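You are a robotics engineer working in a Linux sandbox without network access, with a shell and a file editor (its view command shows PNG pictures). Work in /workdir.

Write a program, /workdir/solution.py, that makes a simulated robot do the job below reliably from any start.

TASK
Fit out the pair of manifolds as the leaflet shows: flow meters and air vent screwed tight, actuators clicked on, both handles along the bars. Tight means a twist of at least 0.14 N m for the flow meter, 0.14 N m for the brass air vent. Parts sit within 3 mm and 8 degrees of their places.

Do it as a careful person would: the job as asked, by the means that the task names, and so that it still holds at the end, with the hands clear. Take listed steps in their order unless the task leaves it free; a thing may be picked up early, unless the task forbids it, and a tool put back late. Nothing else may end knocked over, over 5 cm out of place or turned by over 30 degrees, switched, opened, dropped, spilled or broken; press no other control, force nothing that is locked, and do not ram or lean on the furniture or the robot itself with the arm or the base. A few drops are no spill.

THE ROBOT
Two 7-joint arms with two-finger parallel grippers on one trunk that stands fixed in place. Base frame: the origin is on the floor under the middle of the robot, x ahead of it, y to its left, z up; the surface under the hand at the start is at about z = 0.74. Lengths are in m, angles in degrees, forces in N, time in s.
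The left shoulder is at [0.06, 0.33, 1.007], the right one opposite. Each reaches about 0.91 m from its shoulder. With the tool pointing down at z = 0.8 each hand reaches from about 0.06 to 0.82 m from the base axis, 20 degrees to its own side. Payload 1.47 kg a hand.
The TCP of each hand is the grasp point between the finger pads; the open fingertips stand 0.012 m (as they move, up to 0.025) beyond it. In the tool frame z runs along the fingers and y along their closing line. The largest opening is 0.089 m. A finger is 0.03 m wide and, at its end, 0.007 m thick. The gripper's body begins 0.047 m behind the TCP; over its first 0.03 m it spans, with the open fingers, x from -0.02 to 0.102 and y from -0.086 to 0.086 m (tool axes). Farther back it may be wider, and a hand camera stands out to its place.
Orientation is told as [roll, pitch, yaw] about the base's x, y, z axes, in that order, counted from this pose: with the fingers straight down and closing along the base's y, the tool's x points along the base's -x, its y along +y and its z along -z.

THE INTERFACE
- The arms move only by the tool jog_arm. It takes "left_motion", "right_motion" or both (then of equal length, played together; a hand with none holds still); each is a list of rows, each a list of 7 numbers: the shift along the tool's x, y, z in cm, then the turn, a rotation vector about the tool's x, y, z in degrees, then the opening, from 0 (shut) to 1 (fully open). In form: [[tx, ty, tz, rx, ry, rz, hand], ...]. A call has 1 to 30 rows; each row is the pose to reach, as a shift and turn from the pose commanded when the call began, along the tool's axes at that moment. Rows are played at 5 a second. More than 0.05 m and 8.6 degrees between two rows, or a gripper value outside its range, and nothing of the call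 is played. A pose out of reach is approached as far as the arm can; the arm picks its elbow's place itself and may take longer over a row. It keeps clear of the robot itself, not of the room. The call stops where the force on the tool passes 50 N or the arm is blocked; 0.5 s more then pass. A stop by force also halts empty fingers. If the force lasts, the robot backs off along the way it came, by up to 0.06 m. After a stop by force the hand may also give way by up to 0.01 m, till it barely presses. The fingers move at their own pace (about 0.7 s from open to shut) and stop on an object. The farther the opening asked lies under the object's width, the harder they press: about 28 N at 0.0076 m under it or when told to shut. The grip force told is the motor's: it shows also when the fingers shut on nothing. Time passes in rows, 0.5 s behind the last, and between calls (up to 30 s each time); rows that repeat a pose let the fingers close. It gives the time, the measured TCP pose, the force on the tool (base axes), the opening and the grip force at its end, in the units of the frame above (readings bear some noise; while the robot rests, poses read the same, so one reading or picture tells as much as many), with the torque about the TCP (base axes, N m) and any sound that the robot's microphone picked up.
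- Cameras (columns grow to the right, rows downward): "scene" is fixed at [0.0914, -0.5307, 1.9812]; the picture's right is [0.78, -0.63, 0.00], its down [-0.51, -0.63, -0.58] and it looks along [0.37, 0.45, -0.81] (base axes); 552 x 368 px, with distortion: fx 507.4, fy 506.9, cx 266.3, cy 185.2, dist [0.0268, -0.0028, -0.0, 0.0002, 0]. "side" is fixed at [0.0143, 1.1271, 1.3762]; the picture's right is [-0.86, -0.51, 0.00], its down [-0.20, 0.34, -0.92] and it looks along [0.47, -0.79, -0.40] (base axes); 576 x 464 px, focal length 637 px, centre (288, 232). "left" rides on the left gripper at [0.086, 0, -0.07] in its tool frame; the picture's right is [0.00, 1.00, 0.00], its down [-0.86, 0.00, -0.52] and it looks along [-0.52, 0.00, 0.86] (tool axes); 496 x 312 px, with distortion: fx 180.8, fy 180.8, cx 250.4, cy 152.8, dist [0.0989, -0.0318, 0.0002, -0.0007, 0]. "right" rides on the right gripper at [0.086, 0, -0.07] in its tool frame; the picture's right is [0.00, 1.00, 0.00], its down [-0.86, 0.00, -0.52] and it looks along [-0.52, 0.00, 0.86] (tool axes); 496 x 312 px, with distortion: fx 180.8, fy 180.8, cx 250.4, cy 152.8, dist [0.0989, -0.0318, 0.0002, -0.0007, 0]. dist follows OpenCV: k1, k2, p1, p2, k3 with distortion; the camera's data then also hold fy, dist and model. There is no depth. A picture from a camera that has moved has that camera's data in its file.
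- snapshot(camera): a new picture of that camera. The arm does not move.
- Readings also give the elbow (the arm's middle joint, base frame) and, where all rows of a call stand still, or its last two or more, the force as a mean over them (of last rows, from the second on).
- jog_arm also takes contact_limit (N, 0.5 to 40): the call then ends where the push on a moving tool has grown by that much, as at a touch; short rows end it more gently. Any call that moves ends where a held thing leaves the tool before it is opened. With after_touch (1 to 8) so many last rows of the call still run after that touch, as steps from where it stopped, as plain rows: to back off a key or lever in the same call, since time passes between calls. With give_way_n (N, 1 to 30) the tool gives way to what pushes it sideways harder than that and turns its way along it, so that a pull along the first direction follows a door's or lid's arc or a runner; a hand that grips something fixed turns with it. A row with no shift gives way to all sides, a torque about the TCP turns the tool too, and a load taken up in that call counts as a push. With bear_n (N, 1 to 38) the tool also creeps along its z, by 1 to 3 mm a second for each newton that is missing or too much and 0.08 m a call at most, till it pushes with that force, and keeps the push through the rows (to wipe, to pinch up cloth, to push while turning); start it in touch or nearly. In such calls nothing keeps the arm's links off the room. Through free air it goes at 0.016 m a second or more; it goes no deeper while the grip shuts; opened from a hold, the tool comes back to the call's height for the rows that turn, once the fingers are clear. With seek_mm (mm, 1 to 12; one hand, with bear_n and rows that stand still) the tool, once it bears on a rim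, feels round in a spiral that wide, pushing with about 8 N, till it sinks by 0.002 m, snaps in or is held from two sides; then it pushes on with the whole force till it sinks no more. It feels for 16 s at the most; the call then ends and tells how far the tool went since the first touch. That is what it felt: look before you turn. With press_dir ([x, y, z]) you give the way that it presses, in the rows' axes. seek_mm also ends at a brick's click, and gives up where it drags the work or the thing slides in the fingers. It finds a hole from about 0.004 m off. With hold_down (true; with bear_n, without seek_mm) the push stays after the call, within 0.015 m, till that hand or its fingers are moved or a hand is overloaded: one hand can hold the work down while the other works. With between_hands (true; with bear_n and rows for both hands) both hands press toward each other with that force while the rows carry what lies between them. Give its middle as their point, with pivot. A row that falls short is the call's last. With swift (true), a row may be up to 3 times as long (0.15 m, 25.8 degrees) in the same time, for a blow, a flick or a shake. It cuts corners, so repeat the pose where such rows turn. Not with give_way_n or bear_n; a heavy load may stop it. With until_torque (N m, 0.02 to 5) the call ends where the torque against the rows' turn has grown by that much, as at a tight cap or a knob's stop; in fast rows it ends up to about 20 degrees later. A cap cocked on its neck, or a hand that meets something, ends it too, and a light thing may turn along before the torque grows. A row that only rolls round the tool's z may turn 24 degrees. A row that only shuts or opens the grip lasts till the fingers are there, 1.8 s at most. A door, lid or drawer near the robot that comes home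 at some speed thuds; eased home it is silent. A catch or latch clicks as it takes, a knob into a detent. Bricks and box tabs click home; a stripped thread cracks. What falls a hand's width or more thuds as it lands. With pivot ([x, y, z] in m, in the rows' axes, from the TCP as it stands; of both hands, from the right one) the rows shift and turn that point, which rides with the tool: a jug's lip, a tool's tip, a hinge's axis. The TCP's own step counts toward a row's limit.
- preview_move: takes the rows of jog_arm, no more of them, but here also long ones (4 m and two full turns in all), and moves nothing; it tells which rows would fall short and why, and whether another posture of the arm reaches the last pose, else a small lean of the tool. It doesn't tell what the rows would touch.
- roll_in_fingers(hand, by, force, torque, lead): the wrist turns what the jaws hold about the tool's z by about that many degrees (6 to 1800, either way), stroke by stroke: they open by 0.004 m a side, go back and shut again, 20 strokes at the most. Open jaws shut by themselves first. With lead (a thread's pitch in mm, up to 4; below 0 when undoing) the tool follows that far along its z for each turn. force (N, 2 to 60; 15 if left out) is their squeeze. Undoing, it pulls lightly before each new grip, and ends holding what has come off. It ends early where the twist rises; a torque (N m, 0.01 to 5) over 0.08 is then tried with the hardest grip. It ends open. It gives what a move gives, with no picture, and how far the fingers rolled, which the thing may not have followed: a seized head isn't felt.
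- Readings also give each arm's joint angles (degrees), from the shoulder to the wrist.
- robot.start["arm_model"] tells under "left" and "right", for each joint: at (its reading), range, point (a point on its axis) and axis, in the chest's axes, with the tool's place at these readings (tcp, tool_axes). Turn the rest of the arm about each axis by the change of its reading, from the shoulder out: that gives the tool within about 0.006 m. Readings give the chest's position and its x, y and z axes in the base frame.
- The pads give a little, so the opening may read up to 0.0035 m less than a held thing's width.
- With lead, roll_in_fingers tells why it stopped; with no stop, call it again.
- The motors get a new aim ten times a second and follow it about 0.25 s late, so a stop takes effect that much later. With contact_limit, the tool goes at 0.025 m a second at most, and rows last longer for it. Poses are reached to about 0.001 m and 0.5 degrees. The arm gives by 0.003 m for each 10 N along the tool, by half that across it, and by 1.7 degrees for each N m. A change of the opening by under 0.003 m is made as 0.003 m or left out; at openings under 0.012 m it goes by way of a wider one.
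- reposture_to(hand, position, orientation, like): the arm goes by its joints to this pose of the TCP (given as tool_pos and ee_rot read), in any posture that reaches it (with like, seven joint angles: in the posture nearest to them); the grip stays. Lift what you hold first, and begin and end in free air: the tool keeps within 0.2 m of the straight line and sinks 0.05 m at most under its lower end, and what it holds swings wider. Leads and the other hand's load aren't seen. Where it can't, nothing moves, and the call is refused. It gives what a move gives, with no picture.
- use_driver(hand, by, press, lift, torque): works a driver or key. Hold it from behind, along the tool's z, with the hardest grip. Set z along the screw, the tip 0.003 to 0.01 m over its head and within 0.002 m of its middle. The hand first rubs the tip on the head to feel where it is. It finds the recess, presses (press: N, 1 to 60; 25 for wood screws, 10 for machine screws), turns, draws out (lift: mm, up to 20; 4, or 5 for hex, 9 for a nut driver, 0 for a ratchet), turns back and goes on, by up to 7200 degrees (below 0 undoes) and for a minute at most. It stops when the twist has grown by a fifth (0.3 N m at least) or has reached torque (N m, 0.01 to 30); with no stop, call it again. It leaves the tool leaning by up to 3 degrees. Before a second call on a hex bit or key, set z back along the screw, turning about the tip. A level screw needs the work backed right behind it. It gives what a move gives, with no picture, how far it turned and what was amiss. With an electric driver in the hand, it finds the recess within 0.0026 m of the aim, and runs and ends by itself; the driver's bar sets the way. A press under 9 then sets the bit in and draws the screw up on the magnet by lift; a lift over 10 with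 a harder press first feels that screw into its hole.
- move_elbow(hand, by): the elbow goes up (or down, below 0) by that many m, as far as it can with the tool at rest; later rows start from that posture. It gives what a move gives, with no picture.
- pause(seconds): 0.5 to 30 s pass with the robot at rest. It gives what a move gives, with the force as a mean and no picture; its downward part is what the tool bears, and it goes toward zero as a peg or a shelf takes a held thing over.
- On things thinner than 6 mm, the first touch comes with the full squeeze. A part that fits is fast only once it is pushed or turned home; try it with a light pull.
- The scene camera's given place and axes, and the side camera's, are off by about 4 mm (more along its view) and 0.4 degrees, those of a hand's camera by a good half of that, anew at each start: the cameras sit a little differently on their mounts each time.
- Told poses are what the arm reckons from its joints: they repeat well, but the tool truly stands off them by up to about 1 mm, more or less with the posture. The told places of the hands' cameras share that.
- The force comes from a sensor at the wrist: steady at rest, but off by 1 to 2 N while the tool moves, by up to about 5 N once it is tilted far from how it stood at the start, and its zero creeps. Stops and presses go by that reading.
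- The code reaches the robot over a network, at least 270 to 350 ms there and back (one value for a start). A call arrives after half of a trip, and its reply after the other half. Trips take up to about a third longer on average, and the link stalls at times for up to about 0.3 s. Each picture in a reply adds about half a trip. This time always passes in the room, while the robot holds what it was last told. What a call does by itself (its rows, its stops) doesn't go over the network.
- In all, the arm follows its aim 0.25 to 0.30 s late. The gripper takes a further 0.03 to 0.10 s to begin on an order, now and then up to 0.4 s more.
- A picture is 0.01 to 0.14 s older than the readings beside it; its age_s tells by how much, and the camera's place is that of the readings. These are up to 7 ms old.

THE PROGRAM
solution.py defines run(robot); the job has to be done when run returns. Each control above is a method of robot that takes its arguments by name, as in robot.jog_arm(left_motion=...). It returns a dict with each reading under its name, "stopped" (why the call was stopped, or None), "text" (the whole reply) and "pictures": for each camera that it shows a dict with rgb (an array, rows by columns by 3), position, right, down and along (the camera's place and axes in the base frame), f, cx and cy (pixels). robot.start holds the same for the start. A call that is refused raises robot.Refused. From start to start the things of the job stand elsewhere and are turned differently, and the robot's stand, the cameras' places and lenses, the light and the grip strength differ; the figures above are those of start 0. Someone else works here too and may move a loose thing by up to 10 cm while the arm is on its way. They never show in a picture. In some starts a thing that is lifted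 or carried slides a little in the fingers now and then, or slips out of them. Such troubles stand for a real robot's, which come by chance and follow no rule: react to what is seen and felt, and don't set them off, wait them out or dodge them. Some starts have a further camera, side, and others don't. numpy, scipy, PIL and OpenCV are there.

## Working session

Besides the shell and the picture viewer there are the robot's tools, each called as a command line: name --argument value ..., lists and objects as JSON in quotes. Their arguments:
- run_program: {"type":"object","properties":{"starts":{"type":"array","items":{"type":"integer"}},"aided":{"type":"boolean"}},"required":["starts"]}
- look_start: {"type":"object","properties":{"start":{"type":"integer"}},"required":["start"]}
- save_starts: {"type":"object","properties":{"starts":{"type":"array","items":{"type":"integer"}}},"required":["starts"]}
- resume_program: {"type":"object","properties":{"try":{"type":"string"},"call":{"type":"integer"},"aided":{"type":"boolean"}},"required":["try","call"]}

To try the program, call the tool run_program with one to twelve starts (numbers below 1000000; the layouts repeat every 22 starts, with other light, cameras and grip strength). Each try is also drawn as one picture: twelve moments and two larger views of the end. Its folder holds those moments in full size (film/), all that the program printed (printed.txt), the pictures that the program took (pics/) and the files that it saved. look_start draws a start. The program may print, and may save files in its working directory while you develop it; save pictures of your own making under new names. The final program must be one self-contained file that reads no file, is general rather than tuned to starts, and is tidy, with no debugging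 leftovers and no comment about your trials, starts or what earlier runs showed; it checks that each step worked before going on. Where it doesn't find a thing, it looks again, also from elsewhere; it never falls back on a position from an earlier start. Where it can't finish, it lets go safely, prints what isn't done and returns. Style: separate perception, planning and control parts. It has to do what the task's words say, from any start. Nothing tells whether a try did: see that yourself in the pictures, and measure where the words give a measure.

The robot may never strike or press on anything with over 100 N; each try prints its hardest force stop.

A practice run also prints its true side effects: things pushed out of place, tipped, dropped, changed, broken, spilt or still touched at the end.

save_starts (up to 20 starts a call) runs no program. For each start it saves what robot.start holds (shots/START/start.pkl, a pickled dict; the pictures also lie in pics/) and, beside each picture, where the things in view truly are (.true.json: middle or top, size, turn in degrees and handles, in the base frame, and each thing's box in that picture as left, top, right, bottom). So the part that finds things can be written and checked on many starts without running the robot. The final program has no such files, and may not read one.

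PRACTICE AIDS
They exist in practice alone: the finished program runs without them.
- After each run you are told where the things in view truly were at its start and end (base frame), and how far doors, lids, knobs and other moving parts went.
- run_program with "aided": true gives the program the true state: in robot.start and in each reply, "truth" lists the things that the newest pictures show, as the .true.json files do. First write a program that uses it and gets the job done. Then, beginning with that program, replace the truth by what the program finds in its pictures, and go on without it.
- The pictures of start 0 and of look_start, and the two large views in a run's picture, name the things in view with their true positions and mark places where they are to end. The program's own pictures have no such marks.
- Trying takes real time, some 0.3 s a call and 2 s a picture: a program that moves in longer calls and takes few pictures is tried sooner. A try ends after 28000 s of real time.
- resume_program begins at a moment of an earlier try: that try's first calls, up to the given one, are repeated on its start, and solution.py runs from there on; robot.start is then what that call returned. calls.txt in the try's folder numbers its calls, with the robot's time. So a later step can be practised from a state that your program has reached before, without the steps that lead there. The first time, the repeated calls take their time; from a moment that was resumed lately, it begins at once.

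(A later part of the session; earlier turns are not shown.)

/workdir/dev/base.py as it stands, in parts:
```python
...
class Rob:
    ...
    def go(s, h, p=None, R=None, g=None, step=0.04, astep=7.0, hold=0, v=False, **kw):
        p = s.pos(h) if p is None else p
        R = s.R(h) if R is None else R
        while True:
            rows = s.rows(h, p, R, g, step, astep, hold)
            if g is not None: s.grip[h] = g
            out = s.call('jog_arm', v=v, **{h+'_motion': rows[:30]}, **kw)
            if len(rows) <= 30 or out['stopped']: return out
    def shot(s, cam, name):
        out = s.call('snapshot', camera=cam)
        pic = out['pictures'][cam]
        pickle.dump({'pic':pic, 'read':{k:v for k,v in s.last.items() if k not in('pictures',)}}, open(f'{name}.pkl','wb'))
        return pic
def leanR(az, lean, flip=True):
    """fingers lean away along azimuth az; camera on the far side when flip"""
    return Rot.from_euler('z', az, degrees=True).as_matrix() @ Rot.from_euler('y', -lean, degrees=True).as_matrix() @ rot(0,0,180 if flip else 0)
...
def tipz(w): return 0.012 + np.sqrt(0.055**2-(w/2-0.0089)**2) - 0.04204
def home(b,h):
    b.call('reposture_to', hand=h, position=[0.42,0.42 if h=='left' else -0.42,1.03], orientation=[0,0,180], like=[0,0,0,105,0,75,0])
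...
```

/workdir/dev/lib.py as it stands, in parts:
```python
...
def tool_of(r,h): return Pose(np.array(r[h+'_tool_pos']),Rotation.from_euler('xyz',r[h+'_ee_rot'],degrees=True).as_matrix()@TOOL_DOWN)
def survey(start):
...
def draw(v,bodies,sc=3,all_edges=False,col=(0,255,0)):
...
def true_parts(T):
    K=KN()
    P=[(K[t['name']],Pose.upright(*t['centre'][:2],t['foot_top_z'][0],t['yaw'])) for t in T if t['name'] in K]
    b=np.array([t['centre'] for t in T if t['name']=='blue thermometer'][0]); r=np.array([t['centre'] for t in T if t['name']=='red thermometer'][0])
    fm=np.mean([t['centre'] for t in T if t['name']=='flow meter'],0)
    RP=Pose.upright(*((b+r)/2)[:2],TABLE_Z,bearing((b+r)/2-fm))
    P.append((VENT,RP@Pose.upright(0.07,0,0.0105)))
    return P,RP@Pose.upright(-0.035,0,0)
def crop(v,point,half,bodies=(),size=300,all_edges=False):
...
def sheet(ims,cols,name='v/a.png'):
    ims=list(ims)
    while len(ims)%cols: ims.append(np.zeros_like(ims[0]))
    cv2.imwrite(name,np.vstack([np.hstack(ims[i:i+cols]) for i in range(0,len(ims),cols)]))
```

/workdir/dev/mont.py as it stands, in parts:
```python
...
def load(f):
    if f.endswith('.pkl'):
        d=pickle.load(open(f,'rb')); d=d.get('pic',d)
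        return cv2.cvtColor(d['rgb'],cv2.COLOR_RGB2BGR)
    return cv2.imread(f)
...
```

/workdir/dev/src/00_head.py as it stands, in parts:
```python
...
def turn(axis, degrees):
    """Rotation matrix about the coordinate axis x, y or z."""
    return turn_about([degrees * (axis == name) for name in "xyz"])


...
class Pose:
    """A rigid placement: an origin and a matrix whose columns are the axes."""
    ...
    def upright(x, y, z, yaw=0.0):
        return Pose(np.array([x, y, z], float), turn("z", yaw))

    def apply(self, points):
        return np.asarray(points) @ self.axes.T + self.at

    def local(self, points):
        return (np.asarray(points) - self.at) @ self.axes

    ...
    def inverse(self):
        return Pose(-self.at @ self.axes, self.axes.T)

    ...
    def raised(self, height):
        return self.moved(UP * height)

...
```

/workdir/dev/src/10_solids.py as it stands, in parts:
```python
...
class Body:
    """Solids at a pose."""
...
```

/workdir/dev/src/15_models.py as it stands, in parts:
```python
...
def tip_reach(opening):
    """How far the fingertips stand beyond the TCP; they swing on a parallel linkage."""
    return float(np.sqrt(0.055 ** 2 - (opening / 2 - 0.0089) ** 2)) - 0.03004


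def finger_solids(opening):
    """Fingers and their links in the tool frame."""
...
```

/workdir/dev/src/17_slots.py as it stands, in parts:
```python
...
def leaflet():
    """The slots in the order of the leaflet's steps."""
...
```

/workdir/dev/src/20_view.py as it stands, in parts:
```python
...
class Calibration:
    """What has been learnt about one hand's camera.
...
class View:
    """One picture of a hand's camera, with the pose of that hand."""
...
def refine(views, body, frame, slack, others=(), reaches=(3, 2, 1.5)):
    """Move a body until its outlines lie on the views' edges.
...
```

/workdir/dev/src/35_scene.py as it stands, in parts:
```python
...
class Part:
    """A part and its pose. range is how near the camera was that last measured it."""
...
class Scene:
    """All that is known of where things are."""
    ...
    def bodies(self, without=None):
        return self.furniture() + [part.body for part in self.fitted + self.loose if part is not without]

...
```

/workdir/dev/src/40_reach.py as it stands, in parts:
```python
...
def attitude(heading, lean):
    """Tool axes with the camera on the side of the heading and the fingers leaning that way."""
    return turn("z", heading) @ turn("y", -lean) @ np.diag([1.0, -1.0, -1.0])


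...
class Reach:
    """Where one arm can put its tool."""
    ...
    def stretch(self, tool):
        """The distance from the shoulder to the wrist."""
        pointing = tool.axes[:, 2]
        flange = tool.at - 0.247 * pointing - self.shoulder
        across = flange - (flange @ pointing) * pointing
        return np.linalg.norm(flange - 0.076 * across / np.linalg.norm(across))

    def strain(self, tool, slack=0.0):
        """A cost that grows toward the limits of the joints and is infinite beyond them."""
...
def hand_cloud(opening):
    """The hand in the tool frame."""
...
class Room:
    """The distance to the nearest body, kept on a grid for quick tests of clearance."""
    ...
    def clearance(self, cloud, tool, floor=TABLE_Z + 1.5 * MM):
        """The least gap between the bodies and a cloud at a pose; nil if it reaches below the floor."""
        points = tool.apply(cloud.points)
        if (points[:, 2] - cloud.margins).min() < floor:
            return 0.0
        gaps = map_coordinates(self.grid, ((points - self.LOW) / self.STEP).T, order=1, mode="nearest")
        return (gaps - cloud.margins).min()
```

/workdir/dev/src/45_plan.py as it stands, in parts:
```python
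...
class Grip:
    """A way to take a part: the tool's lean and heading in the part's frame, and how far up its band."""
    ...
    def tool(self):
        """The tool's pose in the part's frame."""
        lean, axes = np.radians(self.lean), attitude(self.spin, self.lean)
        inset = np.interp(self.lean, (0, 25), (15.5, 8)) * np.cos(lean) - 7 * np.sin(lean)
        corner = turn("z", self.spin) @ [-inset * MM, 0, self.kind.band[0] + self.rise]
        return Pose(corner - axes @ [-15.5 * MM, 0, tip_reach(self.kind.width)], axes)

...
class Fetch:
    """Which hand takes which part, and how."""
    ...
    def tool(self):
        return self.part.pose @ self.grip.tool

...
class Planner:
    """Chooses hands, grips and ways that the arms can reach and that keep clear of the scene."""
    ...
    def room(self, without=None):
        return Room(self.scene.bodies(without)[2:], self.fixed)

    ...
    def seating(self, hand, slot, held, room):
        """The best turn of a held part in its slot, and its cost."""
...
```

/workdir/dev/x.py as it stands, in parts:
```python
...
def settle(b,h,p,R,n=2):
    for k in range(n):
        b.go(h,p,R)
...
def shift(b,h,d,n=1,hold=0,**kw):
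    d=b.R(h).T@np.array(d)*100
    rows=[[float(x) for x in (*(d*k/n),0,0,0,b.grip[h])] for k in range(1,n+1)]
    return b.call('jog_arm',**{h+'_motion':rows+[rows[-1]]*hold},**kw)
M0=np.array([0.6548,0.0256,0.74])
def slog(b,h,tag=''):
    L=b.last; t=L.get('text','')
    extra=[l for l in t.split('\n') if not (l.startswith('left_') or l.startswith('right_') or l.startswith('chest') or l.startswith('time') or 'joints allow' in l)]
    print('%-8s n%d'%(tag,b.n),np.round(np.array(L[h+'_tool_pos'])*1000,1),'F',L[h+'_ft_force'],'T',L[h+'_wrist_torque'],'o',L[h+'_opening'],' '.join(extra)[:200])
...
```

```bash
cd /workdir; cat > /tmp/p2.py <<'E'
exec(open('/workdir/dev/lib.py').read())
RE={'left':Reach(np.array([0.06,0.33,1.007])),'right':Reach(np.array([0.06,-0.33,1.007]))}
def diag(s,slotname,xy,keep=()):
    V,T,M=survey(s); P,R=true_parts(T)
    S=Scene(M); S.rack=R; L=leaflet(); sl=[x for x in L if x.name==slotname][0]
    for x in L[:L.index(sl)]: x.part=Part(x.kind,M@x.place); S.fitted.append(x.part)
    later={x.kind for x in L[L.index(sl)+1:]}-{sl.kind}
    S.loose=[Part(k,p) for k,p in P if k in later]
    part=Part(sl.kind,min((p for k,p in P if k is sl.kind),key=lambda p:np.linalg.norm(p.at[:2]*1000-xy))); S.loose.append(part)
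    PL=Planner(S,RE); room=PL.room(part); sr=PL.room(sl.base and sl.base.part)
    print(s,slotname,part.pose.at)
    for lean in LEANS:
      for rise in (0.0025,0.006):
        o=[]
        for sp in range(-90,91,15):
            f=Fetch('left',part,Grip(sl.kind,lean,sp,rise))
            st=PL.strain('left',f.tool,0.08); c=min(room.clearance(hand_cloud(sl.kind.width+PLAY),f.tool.raised(u)) for u in (0,0.01,0.03,0.07))
            o.append('  - ' if np.isinf(st) else '%4.0f'%(c*1000))
        print(lean,rise,*o,'| seat',PL.seating('left',sl,Grip(sl.kind,lean,0,rise).tool.inverse(),sr))
diag(22,'lock ring 1',(906,318)); diag(38,'actuator 1',(775,204)); diag(40,'lock ring 1',(731,154))
E
OMP_NUM_THREADS=1 python /tmp/p2.py
```

```text
22 lock ring 1 [0.906 0.318 0.74 ]
0 0.0025   -    -    -    -    -    -    -    -    -    -    -    -    -  | seat (None, inf)
0 0.006   -    -    -    -    -    -    -    -    -    -    -    -    -  | seat (None, inf)
10 0.0025   -    -    -    -    -    -    -    -    -    -    -    -    -  | seat (345, np.float64(0.001224777791804818))
10 0.006   -    -    -    -    -    -    -    -    -    -    -    -    -  | seat (345, np.float64(0.0035882929865446666))
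20 0.0025   -    -    -    -    -    -    -    -    -    -    -    -    -  | seat (345, np.float64(0.0005150058641027722))
20 0.006   -    -    -    -    -    -    -    -    -    -    -    -    -  | seat (345, np.float64(0.0005150058641027722))
30 0.0025   -    -    -    -    -    -    -    -    -    -    -    -    -  | seat (345, np.float64(0.0005569657690247599))
30 0.006   -    -    -    -    -    -    -    -    -    -    -    -    -  | seat (345, np.float64(0.0005569657690247599))
42 0.0025   -    -    -    -    -    -    -    -    -    -     5   -    -  | seat (345, np.float64(0.0006170039837897961))
42 0.006   -    -    -    -    -    -    -    -    -    -     5   -6   -  | seat (345, np.float64(0.0006170039837897961))
55 0.0025   -    -    -    -    -    -    -    -    -    20    6   -9  -12 | seat (345, np.float64(0.0006921764817049352))
55 0.006   -    -    -    -    -    -    -    -    -    20    6   -8  -12 | seat (345, np.float64(0.0006921764817049352))
70 0.0025   -    -    -    -    -    -    -    -    -     0    0   -9  -17 | seat (345, np.float64(0.0007944740838877046))
70 0.006   -    -    -    -    -    -    -    -    15   -3   -2   -9  -15 | seat (345, np.float64(0.0007944740838877046))
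38 actuator 1 [0.775 0.204 0.74 ]
0 0.0025   -    -    -    -    -    -    -    -    -    -    -    -    -  | seat (315, np.float64(0.026917393949852368))
0 0.006   -    -    -    -    -    -    -    -    -    -    -    -    -  | seat (315, np.float64(0.026917393949852368))
10 0.0025   -    -    -    -    -    -    -    -    -    -    -    -9   -8 | seat (300, np.float64(0.0697331018911651))
10 0.006   -    -    -    -    -    -    -    -    -    -    -    -9   -9 | seat (300, np.float64(0.0697331018911651))
20 0.0025   -    -    -    -    -    -    -    -    -    -   -10  -10   -9 | seat (300, np.float64(0.07483207545424388))
20 0.006   -    -    -    -    -    -    -    -    -    -    -9   -9   -8 | seat (300, np.float64(0.07483207545424388))
30 0.0025   -    -    -    -    -    -    -    -    -    -9  -10  -13  -15 | seat (300, np.float64(0.08093246811723845))
30 0.006   -    -    -    -    -    -    -    -    -    -9   -9  -10  -13 | seat (300, np.float64(0.08093246811723845))
42 0.0025   -    -    -    -    -    -    -    -    -    -9   -9  -15  -16 | seat (300, np.float64(0.08969717620368595))
42 0.006   -    -    -    -    -    -    -    -    -    -9   -9  -14  -17 | seat (300, np.float64(0.08969717620368595))
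55 0.0025   -    -    -    -    -    -    -    -    -    -9   -9  -14  -17 | seat (300, np.float64(0.10067440844935575))
55 0.006   -    -    -    -    -    -    -    -    -    -9   -9  -14  -17 | seat (315, np.float64(0.07263320348573447))
70 0.0025   -    -    -    -    -    -    -    -    -    -    -7  -14  -17 | seat (315, np.float64(0.0428722643751404))
70 0.006   -    -    -    -    -    -    -    -    -    -9   -8  -14  -17 | seat (315, np.float64(0.0428722643751404))
40 lock ring 1 [0.731 0.154 0.74 ]
0 0.0025   -   -16  -17  -13  -15  -19  -17  -13  -11  -11  -11  -11  -11 | seat (330, np.float64(0.21855301440231087))
0 0.006   -   -14  -14  -12  -13  -18  -17  -12  -11  -11  -11  -11  -11 | seat (330, np.float64(0.2472843639948845))
10 0.0025   -    -    -    -    -   -18  -13  -11  -11  -11  -11   -8   -8 | seat (330, np.float64(0.0018280086884955309))
10 0.006   -    -    -    -    -   -16  -13  -12  -12  -11  -10   -8   -8 | seat (330, np.float64(0.0018280086884955309))
20 0.0025   -    -    -    -    -   -17  -11  -12  -11  -10  -11   -9   -9 | seat (330, np.float64(0.0019624381824210695))
20 0.006   -    -    -    -    -   -15  -11  -12  -11   -8   -8   -8   -8 | seat (330, np.float64(0.0019624381824210695))
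30 0.0025   -    -    -    -    -   -16  -11  -12  -15  -17  -15  -11  -10 | seat (330, np.float64(0.0021228390106231595))
30 0.006   -    -    -    -    -   -13  -11  -13  -16  -15  -14   -9   -8 | seat (330, np.float64(0.0021228390106231595))
42 0.0025   -    -    -    -    -   -12  -12  -12  -16  -17  -18  -18  -16 | seat (330, np.float64(0.0023528369177669003))
42 0.006   -    -    -    -    -   -11  -10  -11  -15  -16  -18  -18  -16 | seat (330, np.float64(0.0023528369177669003))
55 0.0025   -    -    -    -    -    -    -9   -9  -12  -17  -18  -17  -18 | seat (330, np.float64(0.002640823025875976))
55 0.006   -    -    -    -    -    -    -9   -8  -13  -17  -16  -18  -16 | seat (330, np.float64(0.002640823025875976))
70 0.0025   -    -    -    -    -    -    -7   -7  -12  -16  -19  -18  -17 | seat (330, np.float64(0.0030326366640233944))
70 0.006   -    -    -    -    -    -    -9   -8  -17  -18  -18  -17  -19 | seat (330, np.float64(0.0030326366640233944))
```

```bash
cd /workdir; cat > /tmp/p3.py <<'E'
exec(open('/workdir/dev/lib.py').read())
ims=[]
for s,i in ((38,4),(40,4),(38,5),(22,7)):
    V,T,M=survey(s); v=V['left'][i]
    ims.append(draw(v,[Body(LEAFLET_STAND,M),Body(MANIFOLD[:1]+MANIFOLD[-12:],M)],2,True))
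sheet(ims,2)
E
OMP_NUM_THREADS=1 python /tmp/p3.py
```

```text
(no output)
```

View /workdir/v/a.png

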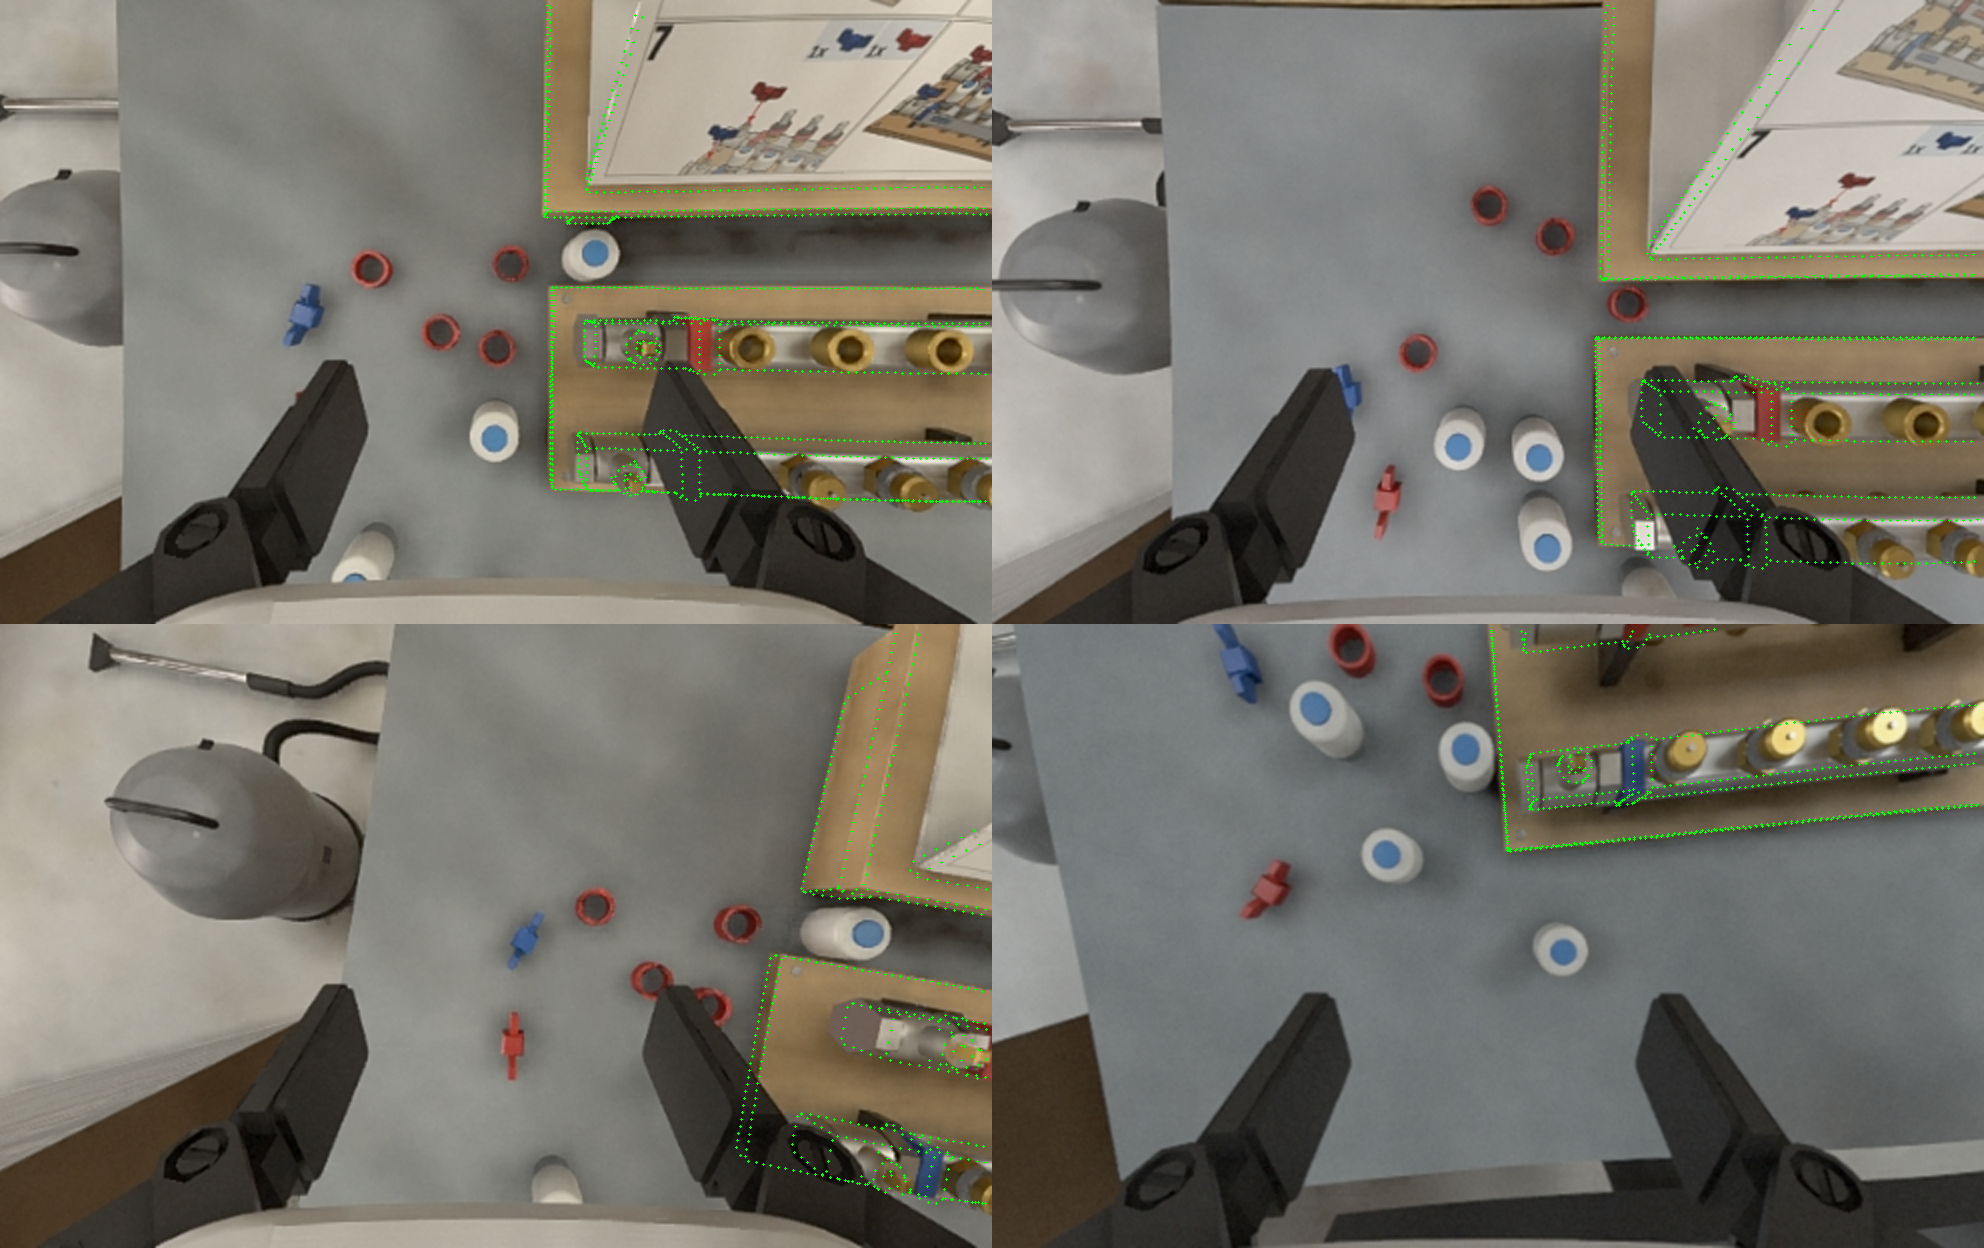

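```bash
cd /workdir; cat > /tmp/p4.py <<'E'
exec(open('/workdir/dev/lib.py').read())
RE=Reach(np.array([0.06,0.33,1.007]))
def gtool(kind,lean,spin,rise):
    axes=attitude(spin,lean); l=np.radians(abs(lean)); sg=1 if lean>=0 else -1
    inset=np.interp(abs(lean),(0,25),(15.5,8))*np.cos(l)-7*np.sin(l)
    corner=turn('z',spin)@[-sg*inset*MM,0,kind.band[0]+rise]
    return Pose(corner-axes@[-sg*15.5*MM,0,tip_reach(kind.width)],axes)
def diag(s,kind,xy,rises):
    V,T,M=survey(s); P,R=true_parts(T)
    S=Scene(M); L=leaflet(); sl=[x for x in L if x.kind is kind][-1]
    for x in L[:L.index(sl)]: x.part=Part(x.kind,M@x.place); S.fitted.append(x.part)
    later={x.kind for x in L[L.index(sl)+1:]}-{sl.kind}
    S.loose=[Part(k,p) for k,p in P if k in later]
    at=min((p for k,p in P if k is sl.kind),key=lambda p:np.linalg.norm(p.at[:2]*1000-xy)).at
    room=Room(S.bodies()); cl=hand_cloud(kind.width+PLAY)
    print(s,kind.name,np.round(M.local(at)*1000))
    H=range(-180,180,15)
    print('      ',*['%4d'%h for h in H])
    for rise in rises:
      for lean in (-40,-30,-20,-15,-10,-5,0,5,10,15,20,25,30,40,50,60,70):
        o=[]
        for sp in H:
            t=Pose(at)@gtool(kind,lean,sp,rise*MM)
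            st=RE.stretch(t)>0.628; c=min(room.clearance(cl,t.raised(u)) for u in (0,0.01,0.03,0.07))
            o.append('   .' if c<=0 else ('%3.0f'%(c*1000))+('*' if st else ' '))
        if any(x!='   .' for x in o): print('%2d %3d'%(rise,lean),*o)
diag(38,ACTUATOR,(775,204),(18,)); diag(28,ACTUATOR,(777,172),(18,)); diag(22,RING,(781,209),(2.5,7)); diag(40,RING,(731,154),(2.5,7)); diag(27,RING,(724,214),(2.5,7))
E
OMP_NUM_THREADS=1 python /tmp/p4.py
```

```text
38 actuator [121. 179.   0.]
       -180 -165 -150 -135 -120 -105  -90  -75  -60  -45  -30  -15    0   15   30   45   60   75   90  105  120  135  150  165
18 -30   1     .    .    .    .    .    .    .    .    .    .    .    .    .    .    .    .    .    .    .    .    .    .    .
18 -20   0     .    .    .    .    .    .    .    .    .    .    .    .    .    .    .    .    .    .    .    .    .    .    .
18  -5   1*    .    .    .    .    .    .    .    .    .    .    .    .    .    .    .    .    .    .    .    .    .    .    .
18   0   1*    .    .    .    .    .    .    .    .    .    .    .    .    .    .    .    .    .    .    .    .    .    .    .
18  25    .    .    .    .    .    .    .    .    .    .    .    .   0     .    .    .    .    .    .    .    .    .    .    .
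18  30    .    .    .    .    .    .    .    .    .    .    .    .   1     .    .    .    .    .    .    .    .    .    .    .
28 actuator [122. 147.   0.]
       -180 -165 -150 -135 -120 -105  -90  -75  -60  -45  -30  -15    0   15   30   45   60   75   90  105  120  135  150  165
18   0   0*    .    .    .    .    .    .    .    .    .    .    .    .    .    .    .    .    .    .    .    .    .    .    .
22 lock ring [125. 184.   0.]
       -180 -165 -150 -135 -120 -105  -90  -75  -60  -45  -30  -15    0   15   30   45   60   75   90  105  120  135  150  165
40 lock ring [126. 179.   0.]
       -180 -165 -150 -135 -120 -105  -90  -75  -60  -45  -30  -15    0   15   30   45   60   75   90  105  120  135  150  165
27 lock ring [119. 139.   0.]
       -180 -165 -150 -135 -120 -105  -90  -75  -60  -45  -30  -15    0   15   30   45   60   75   90  105  120  135  150  165
```

```bash
cd /workdir; cat > dev/e10.py <<'E'
def run(robot):
    b = Rob(robot); h='left'
    home(b,'right'); home(b,h)
    # shelf top with the fingertips, left of the leaflet
    R=leanR(0,35); tip=M0+[0.20,0.212,0.09]; p=tip-R@np.array([-0.0155,0,tipz(0)])
    b.go(h,[0.75,0.33,0.98],R,g=0); b.go(h,p+[0,0.0,0.05],R); settle(b,h,p+[0,0,0.02],R,2); slog(b,h,'over shelf'); print('expected z',p[2])
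    shift(b,h,[0,0,-0.035],n=14,contact_limit=3); slog(b,h,'shelf'); shift(b,h,[0,0,0.06],n=3)
    b.go(h,[0.72,0.2,1.0],leanR(0,60))
    # leaflet face with the fingertips
    R=leanR(0,60); tip=M0+[0.2275,0.1,0.24]; p=tip-R@np.array([0.0155,0,tipz(0)])
    b.go(h,p-[0.05,0,0],R); settle(b,h,p-[0.02,0,0],R,2); slog(b,h,'before leaf'); print('expected x',p[0])
    shift(b,h,[0.035,0,0],n=14,contact_limit=3); slog(b,h,'leaflet'); b.shot('side','leaf'); shift(b,h,[-0.1,0,0],n=4)
    # the camera's extent: touch the table with it
    for lean in (-40,-55):
        R=leanR(150,lean) if 0 else leanR(0,lean)
        b.go(h,[0.40,0.50,0.92],leanR(0,0)); b.go(h,[0.36,0.55,0.90],R); settle(b,h,[0.36,0.55,0.85],R,1); slog(b,h,'cam')
        shift(b,h,[0,0,-0.1],n=25,contact_limit=3); slog(b,h,'cam %d'%lean); b.shot('side','cam%d'%-lean); shift(b,h,[0,0,0.1],n=4)
    home(b,h)
E
cat dev/base.py dev/x.py dev/e10.py > solution.py
```

```text
(no output)
```

run_program --starts '[0]' --aided true

```text
start 0: the program ran to its end; ended at 65 s after 28 calls; force stops 0; side effects: none; picture: runs/014_start0/film.png
truly, at the start (base frame, m): red lock ring middle [0.703, 0.276, 0.747], turned -96.0 degrees; red lock ring middle [0.731, 0.348, 0.747], turned -91.0 degrees; red lock ring middle [0.781, 0.209, 0.747], turned -95.0 degrees; red lock ring middle [0.906, 0.318, 0.747], turned -67.0 degrees; red thermometer middle [0.667, -0.339, 0.764], turned -96.0 degrees; red butterfly handle middle [0.542, 0.448, 0.752], turned -39.0 degrees; blue thermometer middle [0.674, -0.269, 0.764], turned -96.0 degrees; blue butterfly handle middle [0.724, 0.44, 0.752], turned 9.0 degrees; flow meter middle [0.54, -0.254, 0.785], turned -96.0 degrees; valve actuator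 middle [0.471, 0.195, 0.766], turned -103.0 degrees; flow meter middle [0.605, -0.261, 0.785], turned -81.0 degrees; valve actuator middle [0.561, 0.33, 0.766], turned -62.0 degrees; flow meter middle [0.532, -0.324, 0.785], turned -66.0 degrees; valve actuator middle [0.633, 0.261, 0.766], turned -73.0 degrees; flow meter middle [0.597, -0.331, 0.785], turned -51.0 degrees; valve actuator middle [0.668, 0.368, 0.766], turned -113.0 degrees
truly, at the end (base frame, m): red lock ring middle [0.703, 0.276, 0.747], turned -96.0 degrees; red lock ring middle [0.731, 0.348, 0.747], turned -91.0 degrees; red lock ring middle [0.781, 0.209, 0.747], turned -95.0 degrees; red lock ring middle [0.906, 0.318, 0.747], turned -67.0 degrees; red thermometer middle [0.667, -0.339, 0.764], turned -96.0 degrees; red butterfly handle middle [0.542, 0.448, 0.752], turned -39.0 degrees; blue thermometer middle [0.674, -0.269, 0.764], turned -96.0 degrees; blue butterfly handle middle [0.724, 0.44, 0.752], turned 9.0 degrees; flow meter middle [0.54, -0.254, 0.785], turned -96.0 degrees; valve actuator middle [0.471, 0.195, 0.766], turned -103.0 degrees; flow meter middle [0.605, -0.261, 0.785], turned -81.0 degrees; valve actuator middle [0.561, 0.33, 0.766], turned -62.0 degrees; flow meter middle [0.532, -0.324, 0.785], turned -66.0 degrees; valve actuator middle [0.633, 0.261, 0.766], turned -73.0 degrees; flow meter middle [0.597, -0.331, 0.785], turned -51.0 degrees; valve actuator middle [0.668, 0.368, 0.766], turned -113.0 degrees
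over shelf n6 [852.6 238.1 874.2] F [-0.2, 0.0, -0.8] T [-0.01, -0.06, -0.04] o 0.0 
expected z 0.8587426930348713
shelf    n7 [852.2 238.1 861. ] F [0.1, -0.1, -1.0] T [0.01, -0.03, -0.03] o 0.0 stopped in row 7 (left hand): the force on the tool changed by as much as was asked; the commanded pose now lies on the row's line, as far along as the tool got
before leaf n12 [834.4 125.1 978.2] F [-0.7, 0.0, -2.0] T [-0.02, -0.26, -0.07] o 0.0 
expected x 0.8535617596538858
leaflet  n13 [868.6 124.9 978. ] F [-0.5, -0.2, -2.3] T [-0.01, -0.28, -0.04] o 0.0 
cam      n18 [359.5 550.4 850.5] F [-0.3, -0.1, 0.2] T [0.01, -0.09, 0.03] o 0.0 
cam -40  n19 [359.9 549.9 768.4] F [-0.5, -0.1, 0.8] T [-0.02, -0.09, 0.05] o 0.0 stopped in row 22 (left hand): the force on the tool changed by as much as was asked; the commanded pose now lies on the row's line, as far along as the tool got
cam      n24 [359.7 549.4 849.6] F [-0.7, 0.4, 0.0] T [-0.03, -0.12, 0.09] o 0.0 
cam -55  n25 [360.2 549.7 781.2] F [-0.4, 0.1, 0.0] T [-0.01, -0.09, 0.05] o 0.0 stopped in row 19 (left hand): the force on the tool changed by as much as was asked; the commanded pose now lies on the row's line, as far along as the tool got
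```

```bash
cd /workdir; ls runs/014_start0 runs/014_start0/pics; python - <<'E'
import pickle,cv2,numpy as np
ims=[]
for n in ('leaf','cam55'):
    d=pickle.load(open(f'/workdir/runs/014_start0/{n}.pkl','rb')); ims.append(cv2.resize(d['pic']['rgb'][...,::-1],None,fx=1.7,fy=1.7,interpolation=cv2.INTER_CUBIC))
cv2.imwrite('/workdir/v/a.png',np.hstack(ims))
E
```

```text
runs/014_start0:
calls.txt
cam40.pkl
cam55.pkl
film
film.png
leaf.pkl
pics
printed.txt
solution.py

runs/014_start0/pics:
000_left.json
000_left.png
000_right.json
000_right.png
000_scene.json
000_scene.png
000_side.json
000_side.png
019_side.json
019_side.png
027_side.json
027_side.png
035_side.json
035_side.png
```

View /workdir/v/a.png

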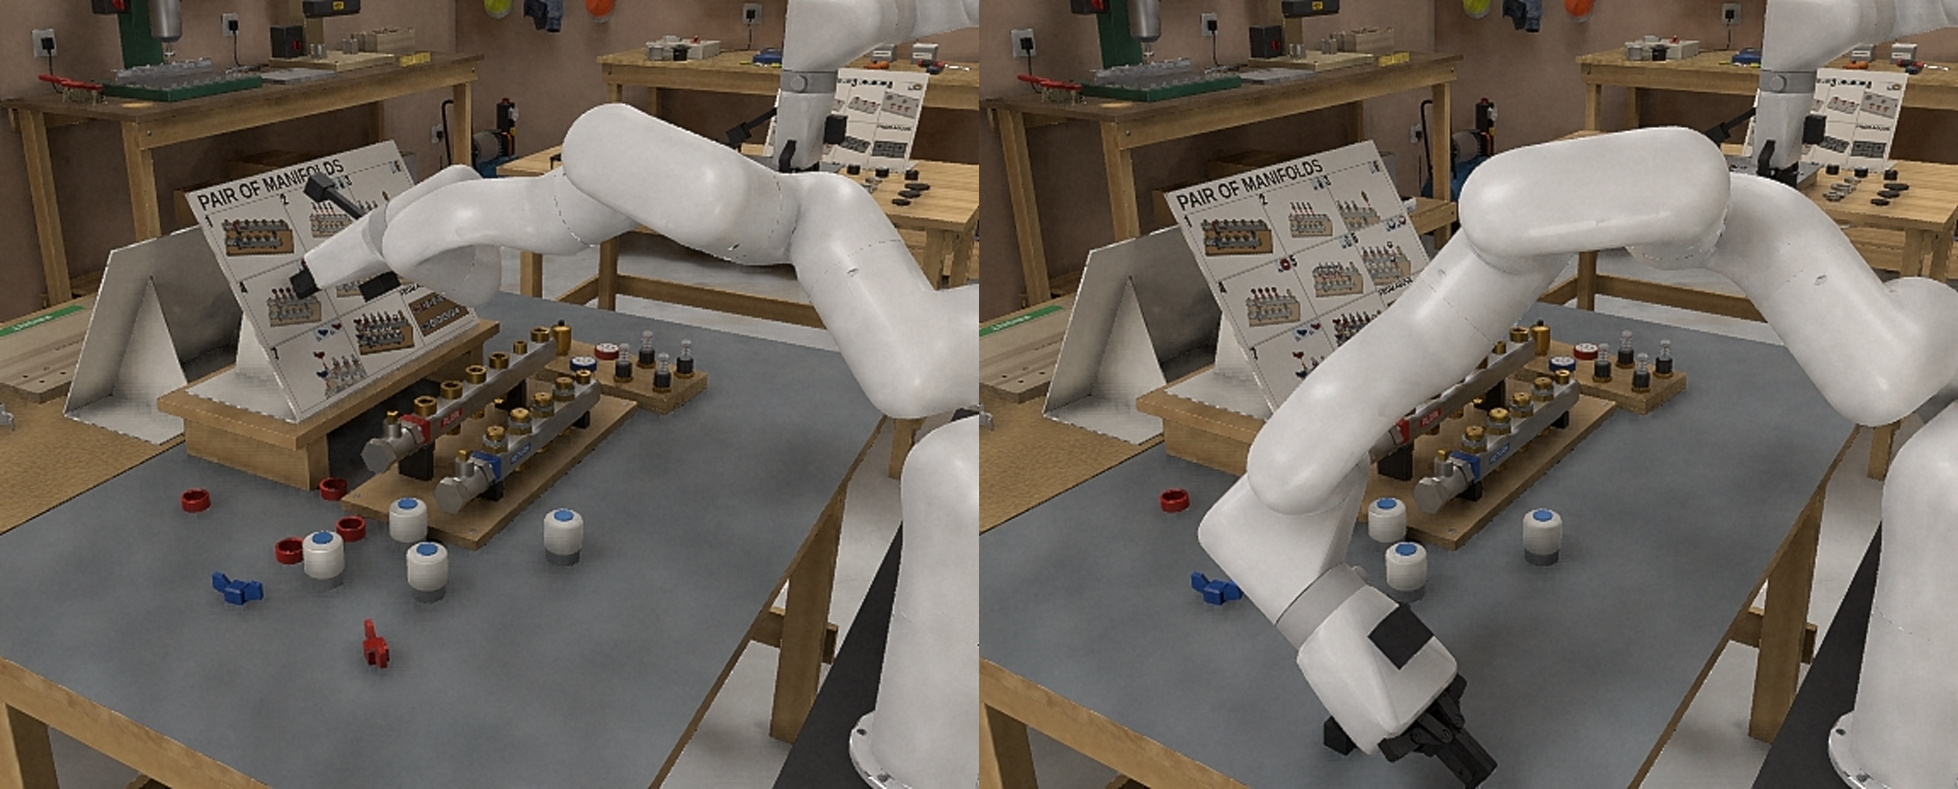

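```bash
cd /workdir; cat > /tmp/p5.py <<'E'
exec(open('/workdir/dev/lib.py').read())
ims=[]
M=Pose.upright(0.6548,0.0252,0.74,0)
C=Calibration()
for n in ('leaf','cam40','cam55'):
    d=pickle.load(open(f'/workdir/runs/014_start0/{n}.pkl','rb'))
    v=View(d['pic'],0.0,C); v.hand=Body([PALM],Pose(np.array([0,0,5.])))
    if n=='leaf':
        p,q=refine([v],Body(MANIFOLD[:1]+[Box((-94,94),(-237,207),(0,12.5),'wood','t')]+MANIFOLD[1:],M),M,(4,4,4,0.3,0.3,0.3),(),(5,4,3,2,1.5)); print(p.at-M.at,q)
        D=p@M.inverse()
    tool=D@tool_of(d['read'],'left')
    B=[Body([*finger_solids(0.0),PALM,*WRIST],tool)]
    ims.append(crop(v,tool.apply([0.02,0,-0.07]),0.13,B,660,True))
    ims.append(crop(v,tool.apply([0.02,0,-0.07]),0.13,[],660,True))
sheet(ims[0::2]+ims[1::2],3)
d=pickle.load(open(f'/workdir/runs/014_start0/leaf.pkl','rb')); v=View(d['pic'],0.0,C)
cv2.imwrite('v/b.png',np.hstack([crop(v,M.apply([0.15,0.17,0.15]),0.24,[Body(LEAFLET_STAND,D@M),Body(MANIFOLD,D@M)],950,True),crop(v,M.apply([0.05,0.17,0.05]),0.13,[Body(MANIFOLD,D@M)],950,True)]))
E
OMP_NUM_THREADS=1 python /tmp/p5.py
```

```text
[-0.00101747  0.00191659 -0.00654812] 0.823327615780446
```

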